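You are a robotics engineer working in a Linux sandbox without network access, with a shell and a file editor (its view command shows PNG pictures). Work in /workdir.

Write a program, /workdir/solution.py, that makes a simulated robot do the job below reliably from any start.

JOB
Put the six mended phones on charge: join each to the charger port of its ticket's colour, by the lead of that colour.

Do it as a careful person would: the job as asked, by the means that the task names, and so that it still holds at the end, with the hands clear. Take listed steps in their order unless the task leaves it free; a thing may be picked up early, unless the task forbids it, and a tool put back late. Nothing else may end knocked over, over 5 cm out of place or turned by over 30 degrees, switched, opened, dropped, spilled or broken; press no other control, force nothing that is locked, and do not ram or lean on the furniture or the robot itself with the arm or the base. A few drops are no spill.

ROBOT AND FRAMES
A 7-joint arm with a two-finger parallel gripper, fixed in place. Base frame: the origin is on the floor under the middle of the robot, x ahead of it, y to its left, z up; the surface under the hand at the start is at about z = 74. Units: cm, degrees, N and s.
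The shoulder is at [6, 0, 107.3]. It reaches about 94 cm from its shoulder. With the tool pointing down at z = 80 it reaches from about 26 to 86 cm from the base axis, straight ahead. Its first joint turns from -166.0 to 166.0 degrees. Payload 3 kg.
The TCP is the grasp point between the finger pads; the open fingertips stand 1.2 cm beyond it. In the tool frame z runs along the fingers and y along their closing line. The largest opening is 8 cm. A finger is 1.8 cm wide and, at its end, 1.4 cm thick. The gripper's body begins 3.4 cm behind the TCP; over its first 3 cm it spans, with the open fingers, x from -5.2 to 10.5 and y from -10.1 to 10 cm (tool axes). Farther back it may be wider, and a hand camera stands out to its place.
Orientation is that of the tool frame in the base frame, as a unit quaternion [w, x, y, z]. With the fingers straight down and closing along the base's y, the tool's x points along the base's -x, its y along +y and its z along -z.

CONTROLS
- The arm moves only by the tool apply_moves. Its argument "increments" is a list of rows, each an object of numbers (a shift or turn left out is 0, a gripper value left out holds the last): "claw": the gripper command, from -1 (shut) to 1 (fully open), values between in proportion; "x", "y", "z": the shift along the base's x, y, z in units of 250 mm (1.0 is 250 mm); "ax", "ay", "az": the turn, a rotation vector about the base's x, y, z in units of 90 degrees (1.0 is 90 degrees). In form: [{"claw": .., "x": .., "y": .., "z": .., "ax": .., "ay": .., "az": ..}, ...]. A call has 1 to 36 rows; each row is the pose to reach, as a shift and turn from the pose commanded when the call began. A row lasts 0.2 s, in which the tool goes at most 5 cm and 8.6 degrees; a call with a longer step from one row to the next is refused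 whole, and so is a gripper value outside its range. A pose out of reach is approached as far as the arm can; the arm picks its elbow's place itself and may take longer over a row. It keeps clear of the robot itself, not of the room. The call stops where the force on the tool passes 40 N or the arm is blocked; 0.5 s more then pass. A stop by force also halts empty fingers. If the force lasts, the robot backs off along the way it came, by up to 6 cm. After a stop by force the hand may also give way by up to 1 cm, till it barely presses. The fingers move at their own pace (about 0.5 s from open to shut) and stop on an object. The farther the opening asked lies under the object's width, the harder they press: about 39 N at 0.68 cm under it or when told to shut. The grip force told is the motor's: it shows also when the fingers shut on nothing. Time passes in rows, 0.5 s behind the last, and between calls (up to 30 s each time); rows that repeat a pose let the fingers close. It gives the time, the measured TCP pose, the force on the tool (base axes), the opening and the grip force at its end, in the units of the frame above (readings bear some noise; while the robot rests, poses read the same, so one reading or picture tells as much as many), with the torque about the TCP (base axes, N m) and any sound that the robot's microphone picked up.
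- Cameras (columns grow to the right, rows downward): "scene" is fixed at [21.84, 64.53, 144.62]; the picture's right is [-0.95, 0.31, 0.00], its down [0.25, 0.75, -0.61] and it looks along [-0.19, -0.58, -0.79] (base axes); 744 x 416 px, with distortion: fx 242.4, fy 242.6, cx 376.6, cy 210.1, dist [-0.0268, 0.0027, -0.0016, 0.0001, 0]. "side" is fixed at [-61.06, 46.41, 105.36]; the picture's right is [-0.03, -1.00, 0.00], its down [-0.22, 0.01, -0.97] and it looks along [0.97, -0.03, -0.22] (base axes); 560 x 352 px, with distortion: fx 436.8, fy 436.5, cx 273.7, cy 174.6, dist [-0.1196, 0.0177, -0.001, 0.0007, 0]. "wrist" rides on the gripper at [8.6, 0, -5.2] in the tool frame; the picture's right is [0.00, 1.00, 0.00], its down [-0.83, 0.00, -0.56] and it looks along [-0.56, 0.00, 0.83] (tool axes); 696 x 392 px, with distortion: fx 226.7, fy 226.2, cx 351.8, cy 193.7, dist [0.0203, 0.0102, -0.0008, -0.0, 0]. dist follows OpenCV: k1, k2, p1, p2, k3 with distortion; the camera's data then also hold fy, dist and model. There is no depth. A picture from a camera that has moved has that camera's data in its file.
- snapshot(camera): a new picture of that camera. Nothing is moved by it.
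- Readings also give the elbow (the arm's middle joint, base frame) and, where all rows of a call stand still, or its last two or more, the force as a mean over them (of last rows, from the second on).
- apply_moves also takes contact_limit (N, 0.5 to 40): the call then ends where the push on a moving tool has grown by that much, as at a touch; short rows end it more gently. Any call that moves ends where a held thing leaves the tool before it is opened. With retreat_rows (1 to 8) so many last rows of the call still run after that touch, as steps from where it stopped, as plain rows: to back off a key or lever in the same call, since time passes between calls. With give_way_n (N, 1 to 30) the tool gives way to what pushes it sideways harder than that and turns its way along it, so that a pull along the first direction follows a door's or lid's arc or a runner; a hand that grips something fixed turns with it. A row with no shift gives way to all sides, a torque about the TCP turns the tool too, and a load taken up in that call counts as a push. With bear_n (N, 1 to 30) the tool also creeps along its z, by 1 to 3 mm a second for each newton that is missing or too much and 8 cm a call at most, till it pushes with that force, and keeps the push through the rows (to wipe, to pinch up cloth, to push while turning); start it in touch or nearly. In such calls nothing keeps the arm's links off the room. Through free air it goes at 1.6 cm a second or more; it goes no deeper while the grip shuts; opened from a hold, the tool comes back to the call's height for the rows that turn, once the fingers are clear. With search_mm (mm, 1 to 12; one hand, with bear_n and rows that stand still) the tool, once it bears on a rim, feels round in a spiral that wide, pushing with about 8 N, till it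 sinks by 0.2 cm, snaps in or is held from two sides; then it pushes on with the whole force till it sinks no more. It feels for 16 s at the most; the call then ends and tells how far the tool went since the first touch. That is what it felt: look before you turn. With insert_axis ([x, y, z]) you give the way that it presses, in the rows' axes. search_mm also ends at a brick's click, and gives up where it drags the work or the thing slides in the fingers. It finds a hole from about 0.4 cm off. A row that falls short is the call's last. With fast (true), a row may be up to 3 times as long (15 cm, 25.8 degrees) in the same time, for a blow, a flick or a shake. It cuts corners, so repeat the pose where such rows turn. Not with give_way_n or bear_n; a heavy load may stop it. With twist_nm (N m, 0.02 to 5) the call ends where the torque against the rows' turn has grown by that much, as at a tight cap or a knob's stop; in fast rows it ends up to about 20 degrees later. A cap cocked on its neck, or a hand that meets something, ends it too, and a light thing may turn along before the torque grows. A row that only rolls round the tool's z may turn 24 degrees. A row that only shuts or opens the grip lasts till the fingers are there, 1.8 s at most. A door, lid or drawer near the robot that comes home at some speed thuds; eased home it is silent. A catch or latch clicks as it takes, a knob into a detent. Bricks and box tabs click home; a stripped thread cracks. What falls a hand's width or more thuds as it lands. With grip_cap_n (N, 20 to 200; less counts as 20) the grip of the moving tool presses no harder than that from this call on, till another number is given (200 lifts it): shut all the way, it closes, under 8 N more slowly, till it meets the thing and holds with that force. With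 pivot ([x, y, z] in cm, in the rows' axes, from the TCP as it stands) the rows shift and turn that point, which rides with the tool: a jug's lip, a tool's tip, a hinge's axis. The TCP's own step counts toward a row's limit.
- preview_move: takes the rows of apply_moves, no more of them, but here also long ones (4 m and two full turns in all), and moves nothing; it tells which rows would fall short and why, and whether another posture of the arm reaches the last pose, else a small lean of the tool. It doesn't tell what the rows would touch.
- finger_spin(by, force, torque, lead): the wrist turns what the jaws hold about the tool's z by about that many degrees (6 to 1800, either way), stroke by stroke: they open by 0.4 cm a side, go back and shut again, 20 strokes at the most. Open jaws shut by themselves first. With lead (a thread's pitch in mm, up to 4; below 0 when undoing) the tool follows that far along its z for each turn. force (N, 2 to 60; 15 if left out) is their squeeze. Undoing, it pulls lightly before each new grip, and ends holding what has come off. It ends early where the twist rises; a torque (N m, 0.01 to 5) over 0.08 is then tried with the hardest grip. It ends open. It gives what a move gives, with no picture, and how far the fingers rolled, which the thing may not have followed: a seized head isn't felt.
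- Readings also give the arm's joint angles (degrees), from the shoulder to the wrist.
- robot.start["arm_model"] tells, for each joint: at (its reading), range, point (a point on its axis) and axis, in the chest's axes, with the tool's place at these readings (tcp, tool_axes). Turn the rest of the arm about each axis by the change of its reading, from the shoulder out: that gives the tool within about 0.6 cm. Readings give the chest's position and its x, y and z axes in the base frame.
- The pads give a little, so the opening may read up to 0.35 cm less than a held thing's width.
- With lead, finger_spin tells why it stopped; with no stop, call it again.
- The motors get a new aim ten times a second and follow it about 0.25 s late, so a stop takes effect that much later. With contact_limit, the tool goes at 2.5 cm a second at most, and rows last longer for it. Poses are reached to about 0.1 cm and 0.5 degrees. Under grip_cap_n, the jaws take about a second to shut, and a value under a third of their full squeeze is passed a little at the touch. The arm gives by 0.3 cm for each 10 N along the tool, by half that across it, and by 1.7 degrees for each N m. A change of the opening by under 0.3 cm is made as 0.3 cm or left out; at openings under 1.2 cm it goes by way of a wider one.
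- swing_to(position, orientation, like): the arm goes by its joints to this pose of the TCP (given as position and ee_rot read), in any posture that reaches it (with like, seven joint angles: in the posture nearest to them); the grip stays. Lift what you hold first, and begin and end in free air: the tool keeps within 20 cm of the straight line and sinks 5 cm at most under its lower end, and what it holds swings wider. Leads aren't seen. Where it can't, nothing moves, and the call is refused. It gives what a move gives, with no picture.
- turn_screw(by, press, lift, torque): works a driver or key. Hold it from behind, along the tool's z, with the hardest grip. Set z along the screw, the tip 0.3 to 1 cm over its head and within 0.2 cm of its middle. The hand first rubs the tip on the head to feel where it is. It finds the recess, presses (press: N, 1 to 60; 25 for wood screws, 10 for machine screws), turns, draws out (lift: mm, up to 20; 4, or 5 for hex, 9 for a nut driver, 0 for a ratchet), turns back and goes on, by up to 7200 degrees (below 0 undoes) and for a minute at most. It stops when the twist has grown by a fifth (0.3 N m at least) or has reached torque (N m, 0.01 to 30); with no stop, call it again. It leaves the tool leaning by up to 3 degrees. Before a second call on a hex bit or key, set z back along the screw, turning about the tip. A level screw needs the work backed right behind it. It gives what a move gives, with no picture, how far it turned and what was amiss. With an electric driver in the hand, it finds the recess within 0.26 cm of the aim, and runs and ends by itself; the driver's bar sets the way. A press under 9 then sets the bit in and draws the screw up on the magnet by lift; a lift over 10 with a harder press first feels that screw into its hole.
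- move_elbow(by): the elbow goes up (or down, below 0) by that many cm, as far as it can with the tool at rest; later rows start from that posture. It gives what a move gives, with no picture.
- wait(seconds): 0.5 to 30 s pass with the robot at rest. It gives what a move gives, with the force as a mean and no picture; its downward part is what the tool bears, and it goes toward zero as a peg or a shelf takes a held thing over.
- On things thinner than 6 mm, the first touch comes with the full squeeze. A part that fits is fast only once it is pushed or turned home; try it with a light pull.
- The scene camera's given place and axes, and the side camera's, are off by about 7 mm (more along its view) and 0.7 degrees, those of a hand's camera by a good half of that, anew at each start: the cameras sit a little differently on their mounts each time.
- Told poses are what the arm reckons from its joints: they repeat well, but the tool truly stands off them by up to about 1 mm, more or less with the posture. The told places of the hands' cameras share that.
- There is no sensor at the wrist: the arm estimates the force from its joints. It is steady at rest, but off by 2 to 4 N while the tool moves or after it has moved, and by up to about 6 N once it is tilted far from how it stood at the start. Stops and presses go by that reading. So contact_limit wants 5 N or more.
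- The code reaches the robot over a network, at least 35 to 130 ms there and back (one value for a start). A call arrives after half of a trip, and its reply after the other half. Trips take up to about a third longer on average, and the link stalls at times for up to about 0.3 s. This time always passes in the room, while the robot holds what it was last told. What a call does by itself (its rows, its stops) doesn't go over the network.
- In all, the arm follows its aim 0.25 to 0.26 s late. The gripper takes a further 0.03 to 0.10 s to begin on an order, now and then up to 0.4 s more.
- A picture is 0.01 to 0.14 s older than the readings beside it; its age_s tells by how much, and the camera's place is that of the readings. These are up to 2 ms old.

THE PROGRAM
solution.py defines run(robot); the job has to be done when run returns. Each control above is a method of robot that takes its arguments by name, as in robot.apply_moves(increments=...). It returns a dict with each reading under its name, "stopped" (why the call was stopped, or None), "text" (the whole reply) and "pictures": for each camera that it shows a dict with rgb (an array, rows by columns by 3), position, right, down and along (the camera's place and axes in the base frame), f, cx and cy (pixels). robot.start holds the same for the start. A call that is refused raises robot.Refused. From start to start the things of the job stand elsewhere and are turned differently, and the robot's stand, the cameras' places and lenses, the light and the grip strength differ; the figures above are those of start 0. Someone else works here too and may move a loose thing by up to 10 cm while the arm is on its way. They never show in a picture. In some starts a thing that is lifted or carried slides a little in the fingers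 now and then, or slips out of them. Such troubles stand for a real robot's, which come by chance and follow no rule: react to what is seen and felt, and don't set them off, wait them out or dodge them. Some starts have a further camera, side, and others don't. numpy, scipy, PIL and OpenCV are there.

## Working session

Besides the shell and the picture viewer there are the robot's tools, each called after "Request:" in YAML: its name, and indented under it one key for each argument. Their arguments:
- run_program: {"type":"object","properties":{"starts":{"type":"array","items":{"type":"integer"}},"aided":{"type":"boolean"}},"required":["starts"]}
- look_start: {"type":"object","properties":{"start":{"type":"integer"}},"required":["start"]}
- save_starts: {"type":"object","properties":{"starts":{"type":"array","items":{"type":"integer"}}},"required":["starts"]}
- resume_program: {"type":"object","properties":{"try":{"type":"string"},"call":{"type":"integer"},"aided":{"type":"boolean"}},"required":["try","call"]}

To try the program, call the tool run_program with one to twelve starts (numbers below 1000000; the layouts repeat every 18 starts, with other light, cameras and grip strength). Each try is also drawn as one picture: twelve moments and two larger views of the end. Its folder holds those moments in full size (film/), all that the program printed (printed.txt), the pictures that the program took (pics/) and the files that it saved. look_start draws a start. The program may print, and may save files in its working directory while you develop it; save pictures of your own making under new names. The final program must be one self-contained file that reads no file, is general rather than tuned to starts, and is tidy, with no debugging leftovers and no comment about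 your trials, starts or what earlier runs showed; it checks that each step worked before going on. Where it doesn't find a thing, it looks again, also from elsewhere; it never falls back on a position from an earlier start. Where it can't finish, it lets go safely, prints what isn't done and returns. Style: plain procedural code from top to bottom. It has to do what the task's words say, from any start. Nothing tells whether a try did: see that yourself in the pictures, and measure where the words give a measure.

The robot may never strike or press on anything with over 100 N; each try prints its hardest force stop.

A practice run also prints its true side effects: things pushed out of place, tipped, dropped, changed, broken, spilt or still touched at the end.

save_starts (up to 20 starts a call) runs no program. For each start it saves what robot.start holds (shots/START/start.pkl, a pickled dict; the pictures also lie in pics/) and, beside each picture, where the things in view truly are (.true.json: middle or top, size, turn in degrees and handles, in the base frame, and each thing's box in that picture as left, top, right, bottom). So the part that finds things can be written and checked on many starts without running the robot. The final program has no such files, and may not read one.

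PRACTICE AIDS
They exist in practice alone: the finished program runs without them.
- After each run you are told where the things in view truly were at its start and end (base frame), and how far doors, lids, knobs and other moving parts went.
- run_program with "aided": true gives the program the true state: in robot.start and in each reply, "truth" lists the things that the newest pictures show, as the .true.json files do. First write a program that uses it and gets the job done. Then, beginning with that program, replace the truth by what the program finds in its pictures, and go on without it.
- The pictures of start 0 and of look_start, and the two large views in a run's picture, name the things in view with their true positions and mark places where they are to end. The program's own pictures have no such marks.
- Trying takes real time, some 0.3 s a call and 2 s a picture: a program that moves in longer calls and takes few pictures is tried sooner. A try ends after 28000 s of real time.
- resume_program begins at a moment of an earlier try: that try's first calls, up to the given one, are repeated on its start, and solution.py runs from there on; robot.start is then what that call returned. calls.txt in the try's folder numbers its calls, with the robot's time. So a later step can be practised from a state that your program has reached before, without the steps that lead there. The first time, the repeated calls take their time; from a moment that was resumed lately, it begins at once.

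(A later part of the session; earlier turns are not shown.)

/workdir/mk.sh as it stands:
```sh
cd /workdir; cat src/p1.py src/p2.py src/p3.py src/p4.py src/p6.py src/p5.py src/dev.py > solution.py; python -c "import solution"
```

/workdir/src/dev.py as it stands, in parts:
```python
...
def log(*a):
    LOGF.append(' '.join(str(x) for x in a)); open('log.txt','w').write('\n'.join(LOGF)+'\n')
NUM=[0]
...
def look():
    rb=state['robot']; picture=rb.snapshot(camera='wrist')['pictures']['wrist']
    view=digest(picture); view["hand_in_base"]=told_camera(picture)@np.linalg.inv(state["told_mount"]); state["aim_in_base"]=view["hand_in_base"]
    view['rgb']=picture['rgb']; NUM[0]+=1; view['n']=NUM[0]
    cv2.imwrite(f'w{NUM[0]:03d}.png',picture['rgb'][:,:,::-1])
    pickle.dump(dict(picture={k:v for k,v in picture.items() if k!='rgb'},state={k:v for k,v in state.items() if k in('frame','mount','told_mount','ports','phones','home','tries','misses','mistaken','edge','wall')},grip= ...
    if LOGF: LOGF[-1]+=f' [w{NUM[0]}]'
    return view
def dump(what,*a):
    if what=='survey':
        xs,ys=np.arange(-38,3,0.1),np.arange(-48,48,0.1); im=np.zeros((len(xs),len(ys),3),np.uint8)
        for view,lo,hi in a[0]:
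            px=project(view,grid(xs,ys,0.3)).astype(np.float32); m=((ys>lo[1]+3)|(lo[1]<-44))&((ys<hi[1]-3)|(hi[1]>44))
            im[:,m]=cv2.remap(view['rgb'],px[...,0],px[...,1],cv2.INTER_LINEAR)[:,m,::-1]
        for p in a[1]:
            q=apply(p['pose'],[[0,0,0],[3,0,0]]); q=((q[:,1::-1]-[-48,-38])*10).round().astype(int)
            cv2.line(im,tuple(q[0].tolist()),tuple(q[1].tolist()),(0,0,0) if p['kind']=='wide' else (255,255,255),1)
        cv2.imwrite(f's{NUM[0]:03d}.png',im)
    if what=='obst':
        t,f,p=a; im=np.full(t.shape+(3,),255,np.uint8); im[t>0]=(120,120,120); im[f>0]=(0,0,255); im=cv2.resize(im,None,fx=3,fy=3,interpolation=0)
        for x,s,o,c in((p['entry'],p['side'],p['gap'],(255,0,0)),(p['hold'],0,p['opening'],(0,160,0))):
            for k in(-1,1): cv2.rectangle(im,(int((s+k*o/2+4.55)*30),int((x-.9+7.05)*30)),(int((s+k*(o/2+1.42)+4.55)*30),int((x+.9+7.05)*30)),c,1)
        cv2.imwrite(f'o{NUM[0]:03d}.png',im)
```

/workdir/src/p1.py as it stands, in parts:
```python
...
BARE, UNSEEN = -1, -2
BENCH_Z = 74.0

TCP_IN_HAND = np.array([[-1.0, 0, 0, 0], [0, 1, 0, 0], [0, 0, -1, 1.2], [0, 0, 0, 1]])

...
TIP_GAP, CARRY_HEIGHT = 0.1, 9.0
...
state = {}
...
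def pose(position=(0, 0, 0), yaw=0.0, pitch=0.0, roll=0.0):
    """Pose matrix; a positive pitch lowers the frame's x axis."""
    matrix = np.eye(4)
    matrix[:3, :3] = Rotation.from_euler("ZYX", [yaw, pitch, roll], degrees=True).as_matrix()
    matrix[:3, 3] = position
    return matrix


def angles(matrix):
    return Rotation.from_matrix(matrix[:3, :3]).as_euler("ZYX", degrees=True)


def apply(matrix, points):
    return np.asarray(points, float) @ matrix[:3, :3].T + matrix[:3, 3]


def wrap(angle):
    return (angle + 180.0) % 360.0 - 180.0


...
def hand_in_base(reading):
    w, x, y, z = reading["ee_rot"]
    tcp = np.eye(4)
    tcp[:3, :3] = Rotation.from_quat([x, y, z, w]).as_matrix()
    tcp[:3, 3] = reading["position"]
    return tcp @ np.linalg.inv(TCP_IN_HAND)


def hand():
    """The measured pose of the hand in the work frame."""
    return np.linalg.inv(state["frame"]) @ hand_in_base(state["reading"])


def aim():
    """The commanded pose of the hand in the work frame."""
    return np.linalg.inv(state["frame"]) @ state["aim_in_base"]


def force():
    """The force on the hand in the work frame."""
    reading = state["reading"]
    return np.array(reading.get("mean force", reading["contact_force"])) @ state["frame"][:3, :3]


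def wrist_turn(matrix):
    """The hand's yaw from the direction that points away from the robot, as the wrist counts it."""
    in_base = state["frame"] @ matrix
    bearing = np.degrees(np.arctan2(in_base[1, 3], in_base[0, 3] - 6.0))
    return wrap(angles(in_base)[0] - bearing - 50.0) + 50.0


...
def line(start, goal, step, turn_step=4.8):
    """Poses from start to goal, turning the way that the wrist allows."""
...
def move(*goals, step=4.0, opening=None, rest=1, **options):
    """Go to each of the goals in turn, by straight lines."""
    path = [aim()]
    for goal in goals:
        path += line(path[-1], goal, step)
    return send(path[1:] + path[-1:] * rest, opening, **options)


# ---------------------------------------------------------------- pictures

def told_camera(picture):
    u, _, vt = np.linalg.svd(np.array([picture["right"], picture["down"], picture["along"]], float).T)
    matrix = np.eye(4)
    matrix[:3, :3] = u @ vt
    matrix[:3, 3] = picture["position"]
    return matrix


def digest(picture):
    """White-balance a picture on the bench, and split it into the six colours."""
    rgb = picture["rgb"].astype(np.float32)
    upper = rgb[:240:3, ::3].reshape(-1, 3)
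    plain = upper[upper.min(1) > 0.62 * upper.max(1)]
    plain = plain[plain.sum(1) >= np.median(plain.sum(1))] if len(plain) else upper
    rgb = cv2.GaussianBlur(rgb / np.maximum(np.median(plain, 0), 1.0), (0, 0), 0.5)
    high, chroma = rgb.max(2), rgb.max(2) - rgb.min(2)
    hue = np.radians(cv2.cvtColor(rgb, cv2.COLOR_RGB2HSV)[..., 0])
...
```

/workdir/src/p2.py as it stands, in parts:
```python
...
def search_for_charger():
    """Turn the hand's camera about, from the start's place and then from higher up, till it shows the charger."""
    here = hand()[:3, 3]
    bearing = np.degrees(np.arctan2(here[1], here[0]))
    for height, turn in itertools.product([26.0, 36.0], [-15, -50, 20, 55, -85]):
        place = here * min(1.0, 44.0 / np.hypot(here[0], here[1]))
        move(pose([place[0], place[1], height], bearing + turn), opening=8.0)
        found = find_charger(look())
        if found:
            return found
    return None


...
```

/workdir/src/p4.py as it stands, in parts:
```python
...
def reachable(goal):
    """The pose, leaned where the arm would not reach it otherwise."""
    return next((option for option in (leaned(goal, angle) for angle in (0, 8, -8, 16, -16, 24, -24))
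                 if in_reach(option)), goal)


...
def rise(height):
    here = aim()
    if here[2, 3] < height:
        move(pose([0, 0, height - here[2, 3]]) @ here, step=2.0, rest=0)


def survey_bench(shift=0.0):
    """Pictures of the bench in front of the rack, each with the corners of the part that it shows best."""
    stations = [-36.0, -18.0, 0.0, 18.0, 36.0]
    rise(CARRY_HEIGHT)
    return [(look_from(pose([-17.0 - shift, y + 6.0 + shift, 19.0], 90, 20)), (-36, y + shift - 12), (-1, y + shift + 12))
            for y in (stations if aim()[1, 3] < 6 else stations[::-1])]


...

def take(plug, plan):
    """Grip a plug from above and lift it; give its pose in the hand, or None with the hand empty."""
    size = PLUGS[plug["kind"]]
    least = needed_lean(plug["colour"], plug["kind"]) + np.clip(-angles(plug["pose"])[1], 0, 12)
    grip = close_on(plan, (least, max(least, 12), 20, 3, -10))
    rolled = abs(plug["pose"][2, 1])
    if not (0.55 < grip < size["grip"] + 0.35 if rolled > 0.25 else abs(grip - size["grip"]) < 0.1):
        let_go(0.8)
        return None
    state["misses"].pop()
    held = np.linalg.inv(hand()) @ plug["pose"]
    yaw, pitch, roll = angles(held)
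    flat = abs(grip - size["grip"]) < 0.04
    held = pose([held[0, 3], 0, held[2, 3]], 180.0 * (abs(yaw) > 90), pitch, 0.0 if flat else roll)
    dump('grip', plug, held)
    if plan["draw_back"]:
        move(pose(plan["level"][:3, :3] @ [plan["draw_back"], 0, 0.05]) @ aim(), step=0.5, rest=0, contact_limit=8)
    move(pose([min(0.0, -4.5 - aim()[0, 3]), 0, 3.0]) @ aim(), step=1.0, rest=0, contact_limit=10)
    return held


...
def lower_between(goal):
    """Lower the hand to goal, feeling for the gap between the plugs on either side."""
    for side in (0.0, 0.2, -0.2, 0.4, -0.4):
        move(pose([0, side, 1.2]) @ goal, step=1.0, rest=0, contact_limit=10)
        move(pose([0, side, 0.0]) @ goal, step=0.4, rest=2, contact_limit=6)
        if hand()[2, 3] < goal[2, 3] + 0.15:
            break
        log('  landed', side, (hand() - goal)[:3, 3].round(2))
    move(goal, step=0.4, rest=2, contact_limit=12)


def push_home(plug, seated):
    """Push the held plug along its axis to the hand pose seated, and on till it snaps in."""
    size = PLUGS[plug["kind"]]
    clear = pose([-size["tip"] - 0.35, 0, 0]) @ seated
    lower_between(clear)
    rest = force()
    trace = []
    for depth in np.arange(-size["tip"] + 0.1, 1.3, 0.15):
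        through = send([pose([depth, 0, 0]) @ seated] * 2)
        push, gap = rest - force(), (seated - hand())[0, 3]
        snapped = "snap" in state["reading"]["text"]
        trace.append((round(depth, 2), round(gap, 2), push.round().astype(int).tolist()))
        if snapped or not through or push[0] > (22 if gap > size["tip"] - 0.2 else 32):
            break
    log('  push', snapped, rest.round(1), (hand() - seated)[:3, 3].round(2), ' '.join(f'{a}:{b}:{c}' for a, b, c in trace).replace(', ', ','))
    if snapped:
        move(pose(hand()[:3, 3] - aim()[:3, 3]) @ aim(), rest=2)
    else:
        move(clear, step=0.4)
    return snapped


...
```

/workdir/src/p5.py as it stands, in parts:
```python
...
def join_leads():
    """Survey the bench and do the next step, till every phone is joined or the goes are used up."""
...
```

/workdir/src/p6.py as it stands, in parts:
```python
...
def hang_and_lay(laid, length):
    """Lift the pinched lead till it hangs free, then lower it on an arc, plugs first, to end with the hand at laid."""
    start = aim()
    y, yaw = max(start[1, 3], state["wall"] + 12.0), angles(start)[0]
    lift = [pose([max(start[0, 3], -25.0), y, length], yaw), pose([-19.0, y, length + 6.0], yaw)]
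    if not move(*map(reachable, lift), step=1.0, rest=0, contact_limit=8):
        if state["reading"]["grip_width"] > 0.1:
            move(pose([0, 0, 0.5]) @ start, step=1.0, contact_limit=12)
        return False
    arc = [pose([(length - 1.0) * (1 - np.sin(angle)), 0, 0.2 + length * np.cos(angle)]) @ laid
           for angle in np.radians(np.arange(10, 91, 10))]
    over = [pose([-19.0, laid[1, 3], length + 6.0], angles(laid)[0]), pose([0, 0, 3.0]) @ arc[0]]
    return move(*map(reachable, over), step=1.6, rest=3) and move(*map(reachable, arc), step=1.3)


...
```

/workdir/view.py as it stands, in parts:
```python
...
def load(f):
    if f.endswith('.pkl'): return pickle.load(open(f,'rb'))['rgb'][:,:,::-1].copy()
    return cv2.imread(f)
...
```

Request:
resume_program:
  try: "015_start9"
  call: 219

```text
start 9: the program ran to its end; ended at 314 s after 3 calls; force stops 0; side effects: none; picture: runs/019_start9/film.png
truly, at the start (base frame, cm): yellow lead middle [12.0, 41.5, 74.2]; wide yellow plug middle [22.2, 48.6, 74.4], turned -67.0 degrees; slim yellow plug middle [24.2, 43.8, 74.3], turned -67.0 degrees; red lead middle [-7.9, 66.8, 74.2]; wide red plug middle [2.9, 73.0, 74.4], turned -72.0 degrees; slim red plug middle [4.5, 68.0, 74.3], turned -72.0 degrees; green lead middle [30.2, 19.2, 74.4]; wide green plug middle [34.6, 31.3, 74.4], turned -33.0 degrees; slim green plug middle [39.2, 27.3, 74.3], turned -31.0 degrees; purple lead middle [1.2, 48.8, 74.2]; wide purple plug middle [7.8, 59.3, 74.4], turned -44.0 degrees; slim purple plug middle [11.5, 55.6, 74.3], turned -44.0 degrees; orange lead middle [30.8, 16.6, 74.3]; wide orange plug middle [40.9, 23.8, 74.5], turned -59.0 degrees; slim orange plug middle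 [42.9, 19.0, 74.3], turned -63.0 degrees; blue lead middle [28.9, 31.5, 74.2]
truly, at the end (base frame, cm): yellow lead middle [12.0, 41.5, 74.2]; wide yellow plug middle [22.2, 48.6, 74.4], turned -67.0 degrees; slim yellow plug middle [24.2, 43.8, 74.3], turned -67.0 degrees; red lead middle [13.1, 57.6, 75.3]; wide red plug middle [26.5, 58.7, 76.4], turned -46.0 degrees; slim red plug middle [15.4, 69.9, 76.6], turned -43.0 degrees; green lead middle [35.0, 22.3, 74.3]; wide green plug middle [36.2, 33.5, 74.4], turned -63.0 degrees; slim green plug middle [40.4, 32.8, 74.3], turned 2.0 degrees; purple lead middle [1.3, 48.7, 74.2]; wide purple plug middle [7.8, 59.3, 74.4], turned -44.0 degrees; slim purple plug middle [11.7, 55.6, 74.3], turned -38.0 degrees; orange lead middle [36.3, 8.9, 74.6]; wide orange plug middle [38.5, 18.5, 74.8], turned -37.0 degrees; slim orange plug middle [43.6, 20.8, 74.3], turned -27.0 degrees; blue lead middle [28.9, 31.5, 74.2]
[-51.2, -56.6, 136.8, 62.9, 24.8, 86.4, -39.4] [-8.19, 26.7, 119.72] [-8.34, 69.26, 93.05] 305.9
time_s: 309.4
position: [25.06, 45.0, 99.01]
ee_rot: [0.062, 0.899, -0.411, 0.141]
contact_force: [0.2, -0.1, 0.2]
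torque: [0.02, 0.24, 0.05]
grip_width: 8.0
grasp_force: 0.1
joint angles: [-47.8, -1.3, 119.5, 129.4, -16.4, 60.0, -49.7]
elbow: [8.1, 8.3, 138.8]
joints allow a turn about the tool's z of: [180.0, -160.0]
chest position: [-0.01, -0.0, 107.28]
chest axes: [[1.0, 0.0, 0.0], [0.0, 1.0, 0.0], [0.0, 0.0, 1.0]]
stops so far: 1
[np.float64(67.04464337264952), -5, 0, 130, 0, 55, 0] time_s: 313.3
position: [25.03, 45.02, 99.03]
ee_rot: [0.062, 0.898, -0.412, 0.141]
contact_force: [1.4, 0.8, -1.5]
torque: [0.05, 0.23, 0.04]
grip_width: 8.0
grasp_force: 0.1
joint angles: [-72.2, -0.8, 144.1, 129.3, -17.2, 60.2, -49.0]
elbow: [8.39, 8.3, 138.8]
chest position: [-0.01, -0.0, 107.28]
chest axes: [[1.0, 0.0, 0.0], [0.0, 1.0, 0.0], [0.0, 0.0, 1.0]]
stops so far: 1
time_s: 314.3
position: [25.03, 45.0, 99.23]
ee_rot: [0.062, 0.898, -0.412, 0.141]
contact_force: [1.9, -0.4, -1.7]
torque: [0.18, 0.27, -0.02]
grip_width: 8.0
grasp_force: 0.1
joint angles: [-72.1, -0.6, 144.0, 129.2, -17.2, 60.6, -49.0]
elbow: [8.5, 8.1, 138.8]
joints allow a turn about the tool's z of: [160.0, -160.0]
chest position: [-0.01, -0.0, 107.28]
chest axes: [[1.0, 0.0, 0.0], [0.0, 1.0, 0.0], [0.0, 0.0, 1.0]]
stops so far: 1
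```

```bash
cd /workdir && cat > solution.py <<'E'
import numpy as np
def run(robot):
    r=robot.start
    d=np.array([25,45,99])-np.array(r['position'])
    r=robot.apply_moves(increments=[dict(zip('xyz',map(float,d*(i+1)/12/25))) for i in range(12)])
    print(r['joint angles'],r['time_s'])
    P,Q=list(r['position']),list(r['ee_rot'])
    for like in ([71.7,-1,0,129.4,-16.4,60,-49.7],[20,-1,51.7,129.4,-16.4,60,-49.7],[71.7,-1,0,129.4,-16.4,60,-49.7],[71.7,-1,0,129.4,-16.4,60,-49.7],[100,-1,-28,129.4,-16.4,60,-49.7]):
        try:
            r=robot.swing_to(position=P, orientation=Q, like=[float(v) for v in like])
            print(like, r['joint angles'],r['time_s'],r['position'],r['stopped'])
        except robot.Refused as e: print(like,e)
    print(robot.swing_to.__doc__)
E
```

```text
(no output)
```

Request:
resume_program:
  try: "015_start9"
  call: 219

```text
start 9: the program ran to its end; ended at 334 s after 6 calls; force stops 0; side effects: none; picture: runs/020_start9/film.png
truly, at the start (base frame, cm): yellow lead middle [12.0, 41.5, 74.2]; wide yellow plug middle [22.2, 48.6, 74.4], turned -67.0 degrees; slim yellow plug middle [24.2, 43.8, 74.3], turned -67.0 degrees; red lead middle [-7.9, 66.8, 74.2]; wide red plug middle [2.9, 73.0, 74.4], turned -72.0 degrees; slim red plug middle [4.5, 68.0, 74.3], turned -72.0 degrees; green lead middle [30.2, 19.2, 74.4]; wide green plug middle [34.6, 31.3, 74.4], turned -33.0 degrees; slim green plug middle [39.2, 27.3, 74.3], turned -31.0 degrees; purple lead middle [1.2, 48.8, 74.2]; wide purple plug middle [7.8, 59.3, 74.4], turned -44.0 degrees; slim purple plug middle [11.5, 55.6, 74.3], turned -44.0 degrees; orange lead middle [30.8, 16.6, 74.3]; wide orange plug middle [40.9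, 23.8, 74.5], turned -59.0 degrees; slim orange plug middle [42.9, 19.0, 74.3], turned -63.0 degrees; blue lead middle [28.9, 31.5, 74.2]
truly, at the end (base frame, cm): yellow lead middle [12.0, 41.5, 74.2]; wide yellow plug middle [22.2, 48.6, 74.4], turned -67.0 degrees; slim yellow plug middle [24.2, 43.8, 74.3], turned -67.0 degrees; red lead middle [13.1, 57.6, 75.3]; wide red plug middle [26.5, 58.7, 76.4], turned -46.0 degrees; slim red plug middle [15.4, 69.9, 76.6], turned -43.0 degrees; green lead middle [35.0, 22.3, 74.3]; wide green plug middle [36.2, 33.5, 74.4], turned -63.0 degrees; slim green plug middle [40.4, 32.8, 74.3], turned 2.0 degrees; purple lead middle [1.3, 48.7, 74.2]; wide purple plug middle [7.8, 59.3, 74.4], turned -44.0 degrees; slim purple plug middle [11.7, 55.6, 74.3], turned -38.0 degrees; orange lead middle [36.3, 8.9, 74.6]; wide orange plug middle [38.5, 18.5, 74.8], turned -37.0 degrees; slim orange plug middle [43.6, 20.8, 74.3], turned -27.0 degrees; blue lead middle [28.9, 31.5, 74.2]
[-47.8, -1.3, 119.5, 129.4, -16.4, 60.0, -49.7] 309.4
[71.7, -1, 0, 129.4, -16.4, 60, -49.7] [-78.0, -0.7, 149.7, 129.4, -17.0, 60.2, -49.3] 313.6 [25.07, 44.98, 99.01] None
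[20, -1, 51.7, 129.4, -16.4, 60, -49.7] [-93.0, -0.7, 164.8, 129.3, -17.4, 60.4, -49.1] 317.4 [25.06, 44.97, 98.98] None
[71.7, -1, 0, 129.4, -16.4, 60, -49.7] [-92.5, -0.7, 164.2, 129.4, -17.4, 60.2, -49.0] 322.8 [25.1, 45.0, 98.96] None
[71.7, -1, 0, 129.4, -16.4, 60, -49.7] [-91.9, -0.7, 163.7, 129.3, -17.4, 60.2, -49.0] 328.1 [25.06, 45.02, 98.97] None
[100, -1, -28, 129.4, -16.4, 60, -49.7] [-91.3, -0.6, 163.1, 129.4, -17.4, 60.2, -49.0] 334.2 [25.06, 45.0, 99.04] None
None
```

```bash
cd /workdir && cat > solution.py <<'E'
import numpy as np
def run(robot):
    r=robot.start
    def go(p,n=12):
        nonlocal r
        d=np.array(p)-np.array(r['position'])
        r=robot.apply_moves(increments=[dict(zip('xyz',map(float,d*(i+1)/n/25))) for i in range(n)])
        print('go',p,r['joint angles'],r['elbow'],r['time_s'],r['stopped'])
    def sw(p,like):
        nonlocal r
        try:
            r=robot.swing_to(position=p, orientation=Q, like=[float(v) for v in like])
            print('sw',p,like, r['joint angles'],r['elbow'],r['time_s'],r['position'],r['stopped'])
        except robot.Refused as e: print(like,e)
    Q=list(r['ee_rot'])
    go([25,45,101])
    go([30,56,101])
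    sw([30,56,101],[70,15,0,105,-16,60,-50])
    sw([30,56,101],[70,15,0,105,-16,60,-50])
    sw([21,36,101],[70,-25,0,145,-16,60,-50])
    sw([21,36,101],[70,-25,0,145,-16,60,-50])
    sw([30,56,101],[70,15,0,105,-16,60,-50])
E
```

```text
(no output)
```

Request:
resume_program:
  try: "015_start9"
  call: 219

```text
start 9: the program ran to its end; ended at 323 s after 7 calls; force stops 0; side effects: none; picture: runs/021_start9/film.png
truly, at the start (base frame, cm): yellow lead middle [12.0, 41.5, 74.2]; wide yellow plug middle [22.2, 48.6, 74.4], turned -67.0 degrees; slim yellow plug middle [24.2, 43.8, 74.3], turned -67.0 degrees; red lead middle [-7.9, 66.8, 74.2]; wide red plug middle [2.9, 73.0, 74.4], turned -72.0 degrees; slim red plug middle [4.5, 68.0, 74.3], turned -72.0 degrees; green lead middle [30.2, 19.2, 74.4]; wide green plug middle [34.6, 31.3, 74.4], turned -33.0 degrees; slim green plug middle [39.2, 27.3, 74.3], turned -31.0 degrees; purple lead middle [1.2, 48.8, 74.2]; wide purple plug middle [7.8, 59.3, 74.4], turned -44.0 degrees; slim purple plug middle [11.5, 55.6, 74.3], turned -44.0 degrees; orange lead middle [30.8, 16.6, 74.3]; wide orange plug middle [40.9, 23.8, 74.5], turned -59.0 degrees; slim orange plug middle [42.9, 19.0, 74.3], turned -63.0 degrees; blue lead middle [28.9, 31.5, 74.2]
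truly, at the end (base frame, cm): yellow lead middle [12.0, 41.5, 74.2]; wide yellow plug middle [22.2, 48.6, 74.4], turned -67.0 degrees; slim yellow plug middle [24.2, 43.8, 74.3], turned -67.0 degrees; red lead middle [13.1, 57.6, 75.3]; wide red plug middle [26.5, 58.7, 76.4], turned -46.0 degrees; slim red plug middle [15.4, 69.9, 76.6], turned -43.0 degrees; green lead middle [35.0, 22.3, 74.3]; wide green plug middle [36.2, 33.5, 74.4], turned -63.0 degrees; slim green plug middle [40.4, 32.8, 74.3], turned 2.0 degrees; purple lead middle [1.3, 48.7, 74.2]; wide purple plug middle [7.8, 59.3, 74.4], turned -44.0 degrees; slim purple plug middle [11.7, 55.6, 74.3], turned -38.0 degrees; orange lead middle [36.3, 8.9, 74.6]; wide orange plug middle [38.5, 18.5, 74.8], turned -37.0 degrees; slim orange plug middle [43.6, 20.8, 74.3], turned -27.0 degrees; blue lead middle [28.9, 31.5, 74.2]
go [25, 45, 101] [-47.2, 2.0, 119.5, 128.2, -18.9, 63.4, -48.2] [9.31, 7.01, 138.99] 309.4 None
go [30, 56, 101] [-64.2, -27.8, 128.3, 101.8, 5.8, 68.0, -67.2] [3.49, 20.2, 132.9] 312.4 None
sw [30, 56, 101] [70, 15, 0, 105, -16, 60, -50] [72.3, 18.8, -1.2, 101.5, -16.1, 69.5, -52.4] [11.6, 17.1, 134.6] 317.0 [29.97, 56.04, 101.0] None
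sw [30, 56, 101] [70, 15, 0, 105, -16, 60, -50] [72.2, 18.8, -1.2, 101.5, -16.0, 69.5, -52.4] [11.7, 17.1, 134.59] 317.8 [29.97, 56.02, 100.99] None
sw [21, 36, 101] [70, -25, 0, 145, -16, 60, -50] [68.2, -17.7, 5.2, 146.3, -15.3, 61.4, -49.1] [4.61, -1.41, 139.9] 319.9 [20.98, 36.02, 100.98] None
sw [21, 36, 101] [70, -25, 0, 145, -16, 60, -50] [68.2, -17.6, 5.1, 146.2, -15.3, 61.5, -49.1] [4.69, -1.28, 139.9] 320.7 [21.0, 36.05, 100.98] None
sw [30, 56, 101] [70, 15, 0, 105, -16, 60, -50] [71.6, 18.8, -0.5, 101.5, -16.2, 69.6, -52.5] [11.7, 17.01, 134.6] 322.7 [29.99, 56.0, 101.03] None
```

```bash
cd /workdir && cat src/dev1.py src/dev2.py src/ex1.py; python - <<'E'
import cv2,numpy as np,glob
ims=[cv2.imread(glob.glob(f'shots/{i}/pics/*scene.png')[0]) for i in (9,12)]
ims2=[cv2.imread(f) for f in (glob.glob('shots/0/pics/*side.png')+glob.glob('shots/0/pics/*scene.png'))]
h=416
ims2=[cv2.resize(i,(744,416)) for i in ims2]; ims=[cv2.resize(i,(744,416)) for i in ims]
cv2.imwrite('v/a.png',np.vstack([np.hstack(ims),np.hstack(ims2)]))
E
```

```text
import pickle,time
LOG=[]
_look=look
def look():
    rb=state['robot']; r=rb.snapshot(camera='wrist'); picture=r['pictures']['wrist']
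    view = digest(picture)
    view["hand_in_base"] = told_camera(picture) @ np.linalg.inv(state["told_mount"])
    view["opening"] = state["reading"]["grip_width"]
    LOG.append(dict(picture=picture,reading={k:v for k,v in state['reading'].items() if k!='pictures'},aim=state['aim_in_base']))
    return view
def run(robot):
    state.update(robot=robot, reading=robot.start, frame=pose([0, 0, BENCH_Z]), aim_in_base=hand_in_base(robot.start))
    state["told_mount"] = np.linalg.inv(hand_in_base(robot.start)) @ told_camera(robot.start["pictures"]["wrist"])
    state["mount"] = state["told_mount"]
    t=time.time()
    print(survey_rack(), time.time()-t)
    d=np.linalg.inv(state['told_mount'])@state['mount']
    print('told',state['told_mount'][:3,3].round(2),'mount',state['mount'][:3,3].round(2),angles(d).round(2))
    print('frame',state['frame'][:3,3].round(2),angles(state['frame']).round(2),state['ports'])
    print({k:v.round(2).tolist() for k,v in state['phones'].items()})
    for y in (24,0,-24):
        ok=move(pose([-7,y,17],0,20)); look(); print(ok,hand()[:3,3].round(2),state['reading']['joint angles'])
    for y,x,z,yaw in ((-32.2,-4,4,0),(-23.6,-4,4,0),(-15,-4,4,0),(-4,-4,4,0),(0,-3,7,50),(0,-3,7,-50),(4,-4,4,0),(15,-4,4,0),(23.6,-4,4,0),(32.2,-4,4,0)):
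        ok=move(pose([x,y,z],yaw),rest=2); look(); print(ok,hand()[:3,3].round(2),state['reading']['joint angles'])
    move(pose([-15,0,10]))
    move(pose([-15,0,10]),opening=2.0,rest=4); look()
    pickle.dump({k:state[k] for k in ('frame','mount','told_mount','ports','phones')},open('state.pkl','wb'))
    pickle.dump(LOG,open('log.pkl','wb'))
def log(*a): print(*a)
def run(robot):
    state.update(robot=robot, reading=robot.start, frame=pose([0, 0, BENCH_Z]), aim_in_base=hand_in_base(robot.start))
    state["told_mount"] = np.linalg.inv(hand_in_base(robot.start)) @ told_camera(robot.start["pictures"]["wrist"])
    state["mount"] = state["told_mount"]
    survey_rack()
    import time
    for lean in (0,-8,-16,-24):
        for x in (-1.5,0):
            r=robot.preview_move(increments=[row_to(pose([x,32.2,2.2],0,lean))])
            print(lean,x,{k:v for k,v in r.items() if k!='pictures'})
    t=time.time(); move(pose([-11,0,20],0,15)); print(time.time()-t, state['reading']['time_s'])
    t=time.time(); move(pose([-11,22,20],0,15),contact_limit=8); print(time.time()-t, state['reading'])

def snap(tag):
    for cam in ('scene','side'):
        try: cv2.imwrite(f'x{tag}_{cam}.png', state['robot'].snapshot(camera=cam)['pictures'][cam]['rgb'][:,:,::-1])
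        except Exception as e: pass
def sv():
    survey = survey_bench(); plugs = loose_plugs(survey); dump('survey', survey, plugs); return survey, plugs
def run(robot):
    state.update(robot=robot, reading=robot.start, frame=pose([0, 0, BENCH_Z]), aim_in_base=hand_in_base(robot.start),
                 home=set(), tries={}, misses=[], mistaken=[[] for _ in COLOURS], wall=-46.0)
    state["told_mount"] = np.linalg.inv(hand_in_base(robot.start)) @ told_camera(robot.start["pictures"]["wrist"])
    state["mount"] = state["told_mount"]
    survey_rack()
    survey, plugs = sv(); state['edge']=find_edge(survey); log('edge',state['edge'])
    lay_out(1,-35,-1,survey,plugs); survey, plugs = sv()
    lay_out(0,35,1,survey,plugs); survey, plugs = sv()
    lay_out(5,23,1,survey,plugs); survey, plugs = sv()
    for kind in ('slim','wide'):
        p=[p for p in plugs if p['colour']==1 and p['kind']==kind][0]; log(0,name(p),'of',len(plugs), p["pose"][:3, 3].round(1), angles(p["pose"]).round(), 't')
        attend_to(p,plugs,survey); survey, plugs = sv()
```

View /workdir/v/a.png

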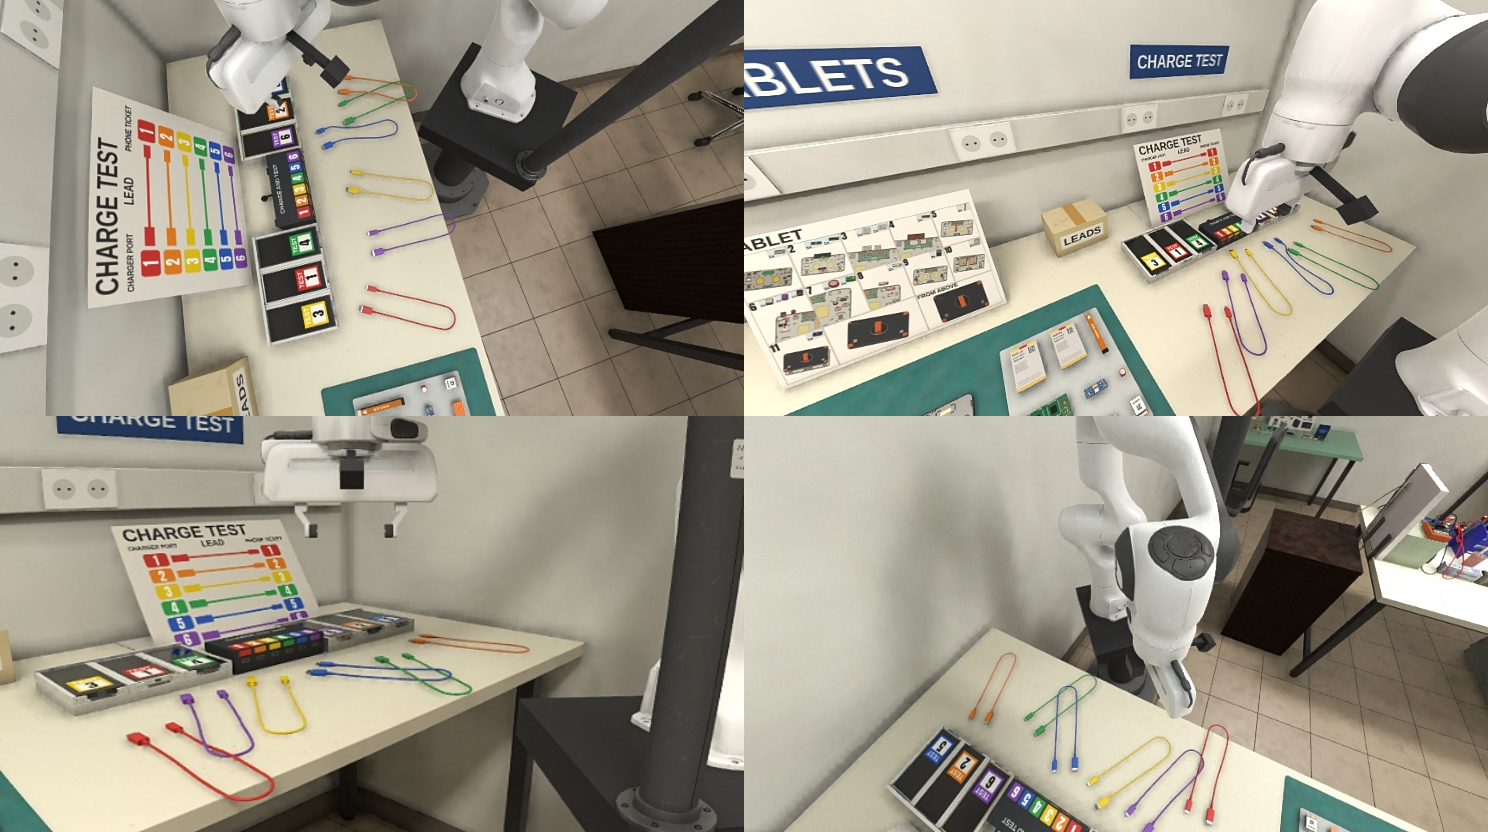

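```bash
cd /workdir && python - <<'E'
import re
def sub(f,a,b,n=1):
    s=open(f).read(); assert s.count(a)>=1,(f,a); open(f,'w').write(s.replace(a,b) if n==0 else s.replace(a,b,n))
sub('src/p1.py','BENCH_Z = 74.0\n','BENCH_Z = 74.0\nSHOULDER = np.array([6.0, 0.0, 107.3])\n')
sub('src/p1.py','''def wrist_turn(matrix):
    """The hand's yaw from the direction that points away from the robot, as the wrist counts it."""
    in_base = state["frame"] @ matrix
    bearing = np.degrees(np.arctan2(in_base[1, 3], in_base[0, 3] - 6.0))
    return wrap(angles(in_base)[0] - bearing - 50.0) + 50.0
''','''def bearing(matrix):
    """The direction from the shoulder to a pose, in the base frame."""
    x, y, _ = (state["frame"] @ matrix)[:3, 3] - SHOULDER
    return float(np.degrees(np.arctan2(y, x)))


def wrist_turn(matrix):
    """The hand's yaw from the direction that points away from the robot, as the wrist counts it."""
    return float(wrap(angles(state["frame"] @ matrix)[0] - bearing(matrix) - 50.0) + 50.0)
''')
sub('src/p1.py','''    return send(path[1:] + path[-1:] * rest, opening, **options)
''','''    return send(path[1:] + path[-1:] * rest, opening, **options)


def unwind_arm():
    """Swing the arm back to its plain posture if its first and third joints have wound up against each other.

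    The swing is made high over the bench and with the upper arm leaned out, where these two joints are not in line.
    """
    robot, (x, y, _) = state["robot"], apply(np.linalg.inv(state["frame"]), SHOULDER)
    place = pose([-12.0, y + np.sqrt(max(62.0 ** 2 - (x + 12.0) ** 2, 0.0)), 24.0], 60)
    if abs(state["reading"]["joint angles"][2]) > 25.0 and move(place):
        log('  unwind', state["reading"]["joint angles"])
        try:
            state["reading"] = robot.swing_to(position=state["reading"]["position"], orientation=state["reading"]["ee_rot"],
                                              like=[bearing(place), 19, 0, 101, 0, 65, -wrist_turn(place)])
        except robot.Refused:
            log('  swing refused')
            return
        state["aim_in_base"] = hand_in_base(state["reading"])
        log('  unwound', state["reading"]["joint angles"])
''')
sub('src/p2.py','''    bearing = np.degrees(np.arctan2(here[1], here[0]))
    for height''','''    ahead = bearing(hand())
    for height''')
sub('src/p2.py','bearing + turn), opening','ahead + turn), opening')
sub('src/p4.py','''    rise(CARRY_HEIGHT)
    return [(look_from''','''    rise(CARRY_HEIGHT)
    unwind_arm()
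    return [(look_from''')
sub('src/p4.py','''    """Lower the hand to goal, feeling for the gap between the plugs on either side."""
    for side in (0.0, 0.2, -0.2, 0.4, -0.4):
        move(pose([0, side, 1.2]) @ goal, step=1.0, rest=0, contact_limit=10)
        move(pose([0, side, 0.0]) @ goal, step=0.4, rest=2, contact_limit=6)
        if hand()[2, 3] < goal[2, 3] + 0.15:
            break
        log('  landed', side, (hand() - goal)[:3, 3].round(2))
    move(goal, step=0.4, rest=2, contact_limit=12)
''','''    """Lower the hand to goal; where it lands on the plugs beside it, come down behind them and ease them apart."""
    for back, side in [(0.0, 0.0), (1.1, 0.0), (1.1, 0.4), (1.1, -0.4), (2.2, 0.0)]:
        move(pose([-back, side, 1.2]) @ goal, step=1.0, rest=0, contact_limit=10)
        move(pose([-back, side, 0.0]) @ goal, step=0.4, rest=2, contact_limit=6)
        if hand()[2, 3] < goal[2, 3] + 0.15:
            break
        log('  landed', back, side, (hand() - goal)[:3, 3].round(2))
    if back:
        for side in (0.85, -0.85, 0.0):
            move(pose([-back, side, 0.0]) @ goal, step=0.4, contact_limit=6)
            log('  eased', side, (hand() - goal)[:3, 3].round(2), force().round(1))
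    move(goal, step=0.4, rest=2, contact_limit=12)
    return hand()[2, 3] < goal[2, 3] + 0.25
''')
sub('src/p4.py','''    lower_between(clear)
    rest = force()''','''    if not lower_between(clear):
        return False
    rest = force()''')
sub('src/p4.py','''def take(plug, plan):''','''def lower_to_bench():
    """Bring what the fingers hold down to the bench."""
    here = aim()
    if 0.1 < state["reading"]["grip_width"] and state["reading"]["grasp_force"] > 5.0:
        place = pose([np.clip(here[0, 3], state["edge"] + 3.0, -8.0), here[1, 3], 1.0], angles(here)[0])
        move(reachable(place), step=1.0, contact_limit=8)


def take(plug, plan):''')
sub('src/p6.py','''    return move(*map(reachable, over), step=1.6, rest=3) and move(*map(reachable, arc), step=1.3)
''','''    if move(*map(reachable, over), step=1.6, rest=3) and move(*map(reachable, arc), step=1.3):
        return True
    lower_to_bench()
    return False
''')
sub('src/dev.py',"def dump(what,*a):","""JOINTS=[]
_send=send
def send(path,opening=None,**o):
    r=_send(path,opening,**o); JOINTS.append([state['reading']['time_s'],*state['reading']['joint angles'],*hand()[:3,3].round(1),*angles(hand()).round()]); np.savetxt('joints.txt',JOINTS,fmt='%.1f'); return r
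def dump(what,*a):""")
sub('src/dev.py',"'edge','wall')","'edge','wall','on_top','lays')")
E
cat > mkres.py <<'E'
# usage: python mkres.py RUN N  -> builds solution.py resuming from the state at look N; prints the call before that snapshot
import sys,pickle,base64,os
run,n=sys.argv[1],int(sys.argv[2]); os.system('sh mk.sh')
st=pickle.load(open(f'runs/{run}/w{n:03d}.pkl','rb'))['state']
st.setdefault('on_top',[]); st.setdefault('lays',[0]*6)
for a in sys.argv[3:]:
    k,v=a.split('='); st[k]=eval(v)
open('solution.py','a').write(f'''
import base64
def run(robot):
    state.update(robot=robot, reading=robot.start, aim_in_base=hand_in_base(robot.start))
    state.update(pickle.loads(base64.b64decode({base64.b64encode(pickle.dumps(st))!r})))
    NUM[0]={n-1}
    join_leads()
    print('home', len(state["home"]), 't', state["reading"]["time_s"])
''')
snaps=[l.split()[0] for l in open(f'runs/{run}/calls.txt') if 'snapshot' in l]
print('call',int(snaps[n-1])-1)
E
python mkres.py 015_start9 174 'on_top=[4,4]'; grep -n -B1 -A3 '^22 ' runs/015_start9/log.txt | cut -c1-200
```

```text
call 937
140-  costs {'b': -27.0}
141:22 wide blue plug of 2 [ -9.9 -29.4   0.4] [20.  0.  0.] t 1370.0 [w178] [w179]
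142-  inspect [ -9.87 -29.42   0.47] [19.  1. -1.] [0.89 0.88] 0.86 [1.77, 1.33, 1.78, 1.64, 1.79]
143-  plan {'cost': 0.0, 'hold': -0.2, 'opening': 2.47, 'entry': -0.2, 'gap': 2.47, 'side': 0.0, 'draw_back': -0.0} way 1.0
144-  grip 1.51 [-10.07 -29.38   0.12] [ 1.  -1.2 -0.6] [w180]
```

```bash
cd /workdir && python mkres.py 015_start9 173 'on_top=[4,4]'
```

```text
call 932
```

Request:
resume_program:
  try: "015_start9"
  call: 932

```text
start 9: the program ran to its end; ended at 3093 s after 1229 calls; force stops 4, the hardest at 48 N; side effects: none; picture: runs/022_start9/film.png
truly, at the start (base frame, cm): yellow lead middle [12.0, 41.5, 74.2]; wide yellow plug middle [22.2, 48.6, 74.4], turned -67.0 degrees; slim yellow plug middle [24.2, 43.8, 74.3], turned -67.0 degrees; red lead middle [-7.9, 66.8, 74.2]; wide red plug middle [2.9, 73.0, 74.4], turned -72.0 degrees; slim red plug middle [4.5, 68.0, 74.3], turned -72.0 degrees; green lead middle [30.2, 19.2, 74.4]; wide green plug middle [34.6, 31.3, 74.4], turned -33.0 degrees; slim green plug middle [39.2, 27.3, 74.3], turned -31.0 degrees; purple lead middle [1.2, 48.8, 74.2]; wide purple plug middle [7.8, 59.3, 74.4], turned -44.0 degrees; slim purple plug middle [11.5, 55.6, 74.3], turned -44.0 degrees; orange lead middle [30.8, 16.6, 74.3]; wide orange plug middle [40.9, 23.8, 74.5], turned -59.0 degrees; slim orange plug middle [42.9, 19.0, 74.3], turned -63.0 degrees; blue lead middle [28.9, 31.5, 74.2]
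truly, at the end (base frame, cm): yellow lead middle [14.4, 59.4, 76.2]; wide yellow plug middle [30.7, 54.3, 76.4], turned -50.0 degrees; slim yellow plug middle [9.4, 75.8, 76.6], turned -36.0 degrees; red lead middle [13.9, 56.9, 75.0]; wide red plug middle [26.4, 58.7, 76.3], turned -48.0 degrees; slim red plug middle [15.4, 69.8, 76.6], turned -40.0 degrees; green lead middle [18.6, 50.8, 75.8]; wide green plug middle [33.0, 52.1, 76.3], turned 134.0 degrees; slim green plug middle [21.4, 63.8, 76.6], turned 135.0 degrees; purple lead middle [31.8, 37.3, 75.4]; wide purple plug middle [37.5, 47.7, 76.4], turned -44.0 degrees; slim purple plug middle [42.5, 42.7, 76.6], turned -49.0 degrees; orange lead middle [31.4, 40.3, 75.2]; wide orange plug middle [28.7, 56.4, 76.4], turned -44.0 degrees; slim orange plug middle [48.7, 36.6, 76.6], turned -46.0 degrees; blue lead middle [23.2, 50.3, 75.7]
home 11 t 3093.0
```

```bash
cd /workdir && head -70 runs/022_start9/log.txt | cut -c1-230; python lg.py 022_start9 | cut -c1-200 | head -12
```

```text
  PULLED slim orange plug 0 81
  PULLED wide orange plug 0 17
  PULLED slim yellow plug 0 45
  PULLED wide yellow plug 0 14
  PULLED slim green plug 0 45
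  PULLED wide green plug 0 45
  PULLED slim purple plug 0 45
  PULLED wide purple plug 0 90
  costs {'o': 0.1, 'y': 2.1, 'g': 0.0, 'b': -13.2, 'p': 1.3}
0 wide blue plug of 9 [-2.1 -6.1  0.4] [-80.   0.   0.] t 1362.5 [w178] [w179]
  inspect [-2.1  -5.98  0.4 ] [-81.   0.   4.] [0.91 0.88] 0.88 [1.79, 1.38, 1.67, 1.83, 1.79]
  plan {'cost': 60.49, 'hold': -0.8, 'opening': 2.15, 'entry': -2.75, 'gap': 0.0, 'side': 0.0, 'draw_back': -0.0} way 1.0 [w180] [w181]
  drag plans [31.6, 25.5, 19.6, 8.1, 2.1, 1.3, 1.7, 1.5, 1.2, 1.1, 1.4, 1.3, 1.4, 1.3, 1.1, 1.1, 1.0, 1.1, 1.1, 1.2] 58.5
  drag [-6.2  3.8] [-3.4  5.  -0. ] 2.3
  grip 0.2 [-6.26  3.76  0.24] [ 1.6  0.1 -0.6] [w182] [w183] [w184] [w185] [w186]
  costs {'o': 0.1, 'y': 1.9, 'g': 0.0, 'b': -16.2, 'p': 1.2}
1 wide blue plug of 9 [-4.5 -0.9  0.4] [-80.   0.   0.] t 1419.1 [w187] [w188]
  inspect [-4.51 -0.84  0.47] [-76.   1.   1.] [0.89 0.88] 0.8 [1.77, 1.04, 1.69, 1.74, 1.79]
  plan {'cost': 0.02, 'hold': -0.2, 'opening': 2.46, 'entry': -0.2, 'gap': 2.46, 'side': 0.0, 'draw_back': -0.0} way 1.0
  grip 1.48 [-4.6  -0.65  0.45] [ 0.4 -1.1 -1.1] [w189]
  held [ 0.21  0.   -0.  ] [-0.   5.5 -4.9] -> [ 0.25 -0.02 -0.05] [-0.5  4.  -4.6] [0.8] cov 0.0 1.48
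  socket [0.02 0.04 0.01] [0.76]
  push True [ 0.7 -0.6  0.3] [-0.04  0.03 -0.06] -0.77:0.8:[-1,1,0] -0.62:0.69:[2,0,-1] -0.47:0.59:[4,-1,-1] -0.32:0.53:[5,0,-2] -0.17:0.42:[8,0,-3] -0.02:0.35:[10,0,-4] 0.13:0.14:[9,0,-3] 0.28:0.04:[10,-1,-3] [w190] [w191] [w192]
  costs {'o': 0.1, 'y': 2.1, 'g': 0.0, 'p': 1.3}
2 LAY green 33.5 5.7 t 1482.5 [w195] [w196]
  pinch [-19.3   4.4] 0.0 spot [-19.    4.5] 76.0 off 0.1 c 0.1 90.0
  grip 0.2 [-19.     4.55   0.09] [ 0.6  1.  -1.2]
  unwind [53.2, 21.2, 38.2, 107.4, -15.3, 56.8, -6.8]
  unwound [92.8, 17.2, -5.1, 107.6, 1.9, 55.6, -18.2] [w197] [w198] [w199] [w200] [w201]
  costs {'o': 0.1, 'y': 10.5, 'g': -27.0, 'p': 1.2}
3 slim green plug of 8 [-9.3 29.7  0.3] [0. 0. 0.] t 1552.5 [w202] [w203]
  inspect [-9.28 29.78  0.42] [ 4. -0.  5.] [0.89 0.89] 0.73 [1.79, 1.22, 1.7, 1.71, 1.76]
  plan {'cost': 16.3, 'hold': -0.91, 'opening': 1.78, 'entry': -2.5, 'gap': 1.25, 'side': 0.0, 'draw_back': -0.0} way 1.0 [w204] [w205]
  drag plans [11.3, 9.6, 8.1, 8.3, 7.6, 6.2, 5.7, 5.1, 4.2, 3.4, 2.6, 1.8, 1.5, 1.2, 1.2, 1.0, 1.1, 1.1, 1.2, 1.2] 14.3
  drag [-19.4  29.7] [-0.9  5.9 -0. ] 3.2
  grip 0.23 [-19.32  29.71   0.12] [ 1.1 -0.5  0.5] [w206] [w207] [w208] [w209] [w210]
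  costs {'o': 0.1, 'y': 17.5, 'g': -27.0, 'p': 1.2}
4 wide green plug of 8 [-17.4  39.4   0.4] [-70.   0.   0.] t 1606.0 [w211] [w212]
  inspect [-17.39  39.48   0.71] [-70.  -1. -28.] [0.88 0.82] 0.78 [1.47, 1.37, 1.41, 1.7, 1.42]
  plan {'cost': 0.05, 'hold': 0.2, 'opening': 2.64, 'entry': 0.25, 'gap': 2.64, 'side': 0.0, 'draw_back': 0.0} way -1.0
  grip 1.51 [-17.45  39.72   0.12] [-0.9 -0.7  1. ]
  put down [-9.8  4.4  0. ] [w213] [w214] [w215] [w216] [w217]
  costs {'o': 0.1, 'y': 8.5, 'g': 3.0, 'p': 3.9}
5 LAY orange -32.0 0.0 t 1669.5 [w218] [w219]
  pinch [-28.1  -7.8] 0.0 spot [-26.6  -8.9] 107.0 off 1.4 c 0.9 90.0
  grip 0.17 [-26.65  -8.91   0.15] [-0.1  1.5  0.5]
  unwind [91.8, 16.9, -4.0, 108.2, 1.0, 54.9, -17.4]
  unwound [79.5, 17.1, 9.3, 108.1, -3.8, 54.9, -14.3] [w220] [w221] [w222] [w223] [w224]
  costs {'o': -26.8, 'y': 16.1, 'g': 10.6, 'p': 0.0}
6 slim orange plug of 8 [-27.3  36.    0.3] [-100.    0.    0.] t 1744.0 [w225] [w226]
  inspect [-27.17  36.03   0.52] [-96.   5.  -2.] [0.92 0.89] 0.8 [1.81, 1.44, 1.84, 1.72, 1.81] [w227] [w228]
  inspect [-27.17  36.18   0.53] [-96.   3.   9.] [0.92 0.89] 0.76 [1.8, 1.43, 1.62, 1.73, 1.8]
  plan {'cost': 39.14, 'hold': 0.3, 'opening': 1.82, 'entry': -2.5, 'gap': 1.82, 'side': 0.15, 'draw_back': 2.5} way -1.0 [w229] [w230]
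  drag plans [25.5, 12.0, 0.5, 0.6, 0.5, 0.4, 0.4, 0.5, 0.5, 0.5, 0.6, 0.7, 0.7, 0.8, 0.8, 0.9, 1.0, 1.0, 1.1] 37.1
  drag [-26.6  41.8] [ 3.1  5.1 -0. ] 1.6
  grip 0.2 [-26.58  41.89   0.05] [ 0.5 -0.6  1.3] [w231] [w232] [w233] [w234] [w235]
  costs {'o': -26.8, 'y': 15.0, 'g': 10.4, 'p': 0.0}
7 wide orange plug of 8 [-17.6  41.1   0.4] [-90.   0.   0.] t 1803.7 [w236] [w237]
  inspect [-17.57  41.25   0.64] [-86.  -1.  -7.] [0.86 0.67] 0.73 [1.53, 1.4, 1.6, 1.63, 1.5]
  plan {'cost': 0.45, 'hold': 0.8, 'opening': 2.53, 'entry': 1.0, 'gap': 2.53, 'side': 0.0, 'draw_back': 2.5} way -1.0
  grip 1.54 [-17.67  42.13   0.13] [ 0.9  0.9 -0.2]
  STOP stopped in row 4: the force on the tool changed by as much as was asked; the commanded pose now lies on the row's line, as far along as the tool got [-17.72  42.92   0.11] [-17.78  44.55   0.21] [-0.5 -0.6 -0.8]
  put down [-19.4  26.4   0. ] [w238] [w239] [w240] [w241] [w242]
  costs {'o': 3.1, 'y': 17.2, 'g': 12.2, 'p': 0.0}
8 LAY purple -32.0 0.0 t 1861.7 [w243] [w244]
  no pinch [-32.9  17.6   0.2]
  unwind [128.5, 22.9, -44.6, 107.5, 18.8, 57.4, -29.0]
  unwound [93.2, 17.0, -5.7, 108.0, 2.1, 55.3, -18.0] [w245] [w246] [w247] [w248] [w249]
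  costs {'o': 3.1, 'y': 17.4, 'g': 12.3, 'p': 3.0}
9 LAY purple -32.0 0.0 t 1892.6 [w250] [w251]
== 022_start9
 |PULLED slim orange plug 0 81 |PULLED wide orange plug 0 17 |PULLED slim yellow plug 0 45 |PULLED wide yellow plug 0 14 |PULLED slim green plug 0 45 |PULLED wide green plug 0 45 |PULLED slim purple p
0 Wblue / 9 [-2.1 -6.1 0.4] [-80 0 0] w178 |P60.49 e-2.75 h-0.8 |DP[31.6 25.5 19.6 8.1 2.1 1.3 1.7 1.5 1.2 1.1 1.4 1.3 1.4 1.3 1.1 1.1 1.0 1.1 1.1 1.2] 58.5 |drag [-6.2 3.8] [-3.4 5 -0] 2.3
1 Wblue / 9 [-4.5 -0.9 0.4] [-80 0 0] w187 |G1.48 |OK 10N gap0.04
2 LAY green 33.5 5.7 w195 |pinch [-19.3 4.4] 0.0 spot [-19 4.5] 76.0 off 0.1 c 0.1 90.0 |unwind [53.2, 21.2, 38.2, 107.4, -15.3, 56.8, -6.8] |unwound [92.8, 17.2, -5.1, 107.6, 1.9, 55.6, -18.2]
3 Sgreen / 8 [-9.3 29.7 0.3] [0 0 0] w202 |P16.3 e-2.5 h-0.91 |DP[11.3 9.6 8.1 8.3 7.6 6.2 5.7 5.1 4.2 3.4 2.6 1.8 1.5 1.2 1.2 1.0 1.1 1.1 1.2 1.2] 14.3 |drag [-19.4 29.7] [-0.9 5.9 -0] 3.2
4 Wgreen / 8 [-17.4 39.4 0.4] [-70 0 0] w211 |I z0.71 p-1 r-28 s0.82 REV |put down [-9.8 4.4 0]
5 LAY orange -32.0 0.0 w218 |pinch [-28.1 -7.8] 0.0 spot [-26.6 -8.9] 107.0 off 1.4 c 0.9 90.0 |unwind [91.8, 16.9, -4.0, 108.2, 1.0, 54.9, -17.4] |unwound [79.5, 17.1, 9.3, 108.1, -3.8, 54.9, -14.3]
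6 Sorange / 8 [-27.3 36 0.3] [-100 0 0] w225 |P39.14 e-2.5 h0.3 REV |DP[25.5 12.0 0.5 0.6 0.5 0.4 0.4 0.5 0.5 0.5 0.6 0.7 0.7 0.8 0.8 0.9 1.0 1.0 1.1] 37.1 |drag [-26.6 41.8] [3.1 5.1 -0] 1.6
7 Worange / 8 [-17.6 41.1 0.4] [-90 0 0] w236 |I z0.64 p-1 r-7 s0.67 REV |STOP[-17.72 42.92 0.11] |put down [-19.4 26.4 0]
8 LAY purple -32.0 0.0 w243 |no pinch [-32.9 17.6 0.2] |unwind [128.5, 22.9, -44.6, 107.5, 18.8, 57.4, -29.0] |unwound [93.2, 17.0, -5.7, 108.0, 2.1, 55.3, -18.0]
9 LAY purple -32.0 0.0 w250 |no pinch [-33 17.6 0.2]
```

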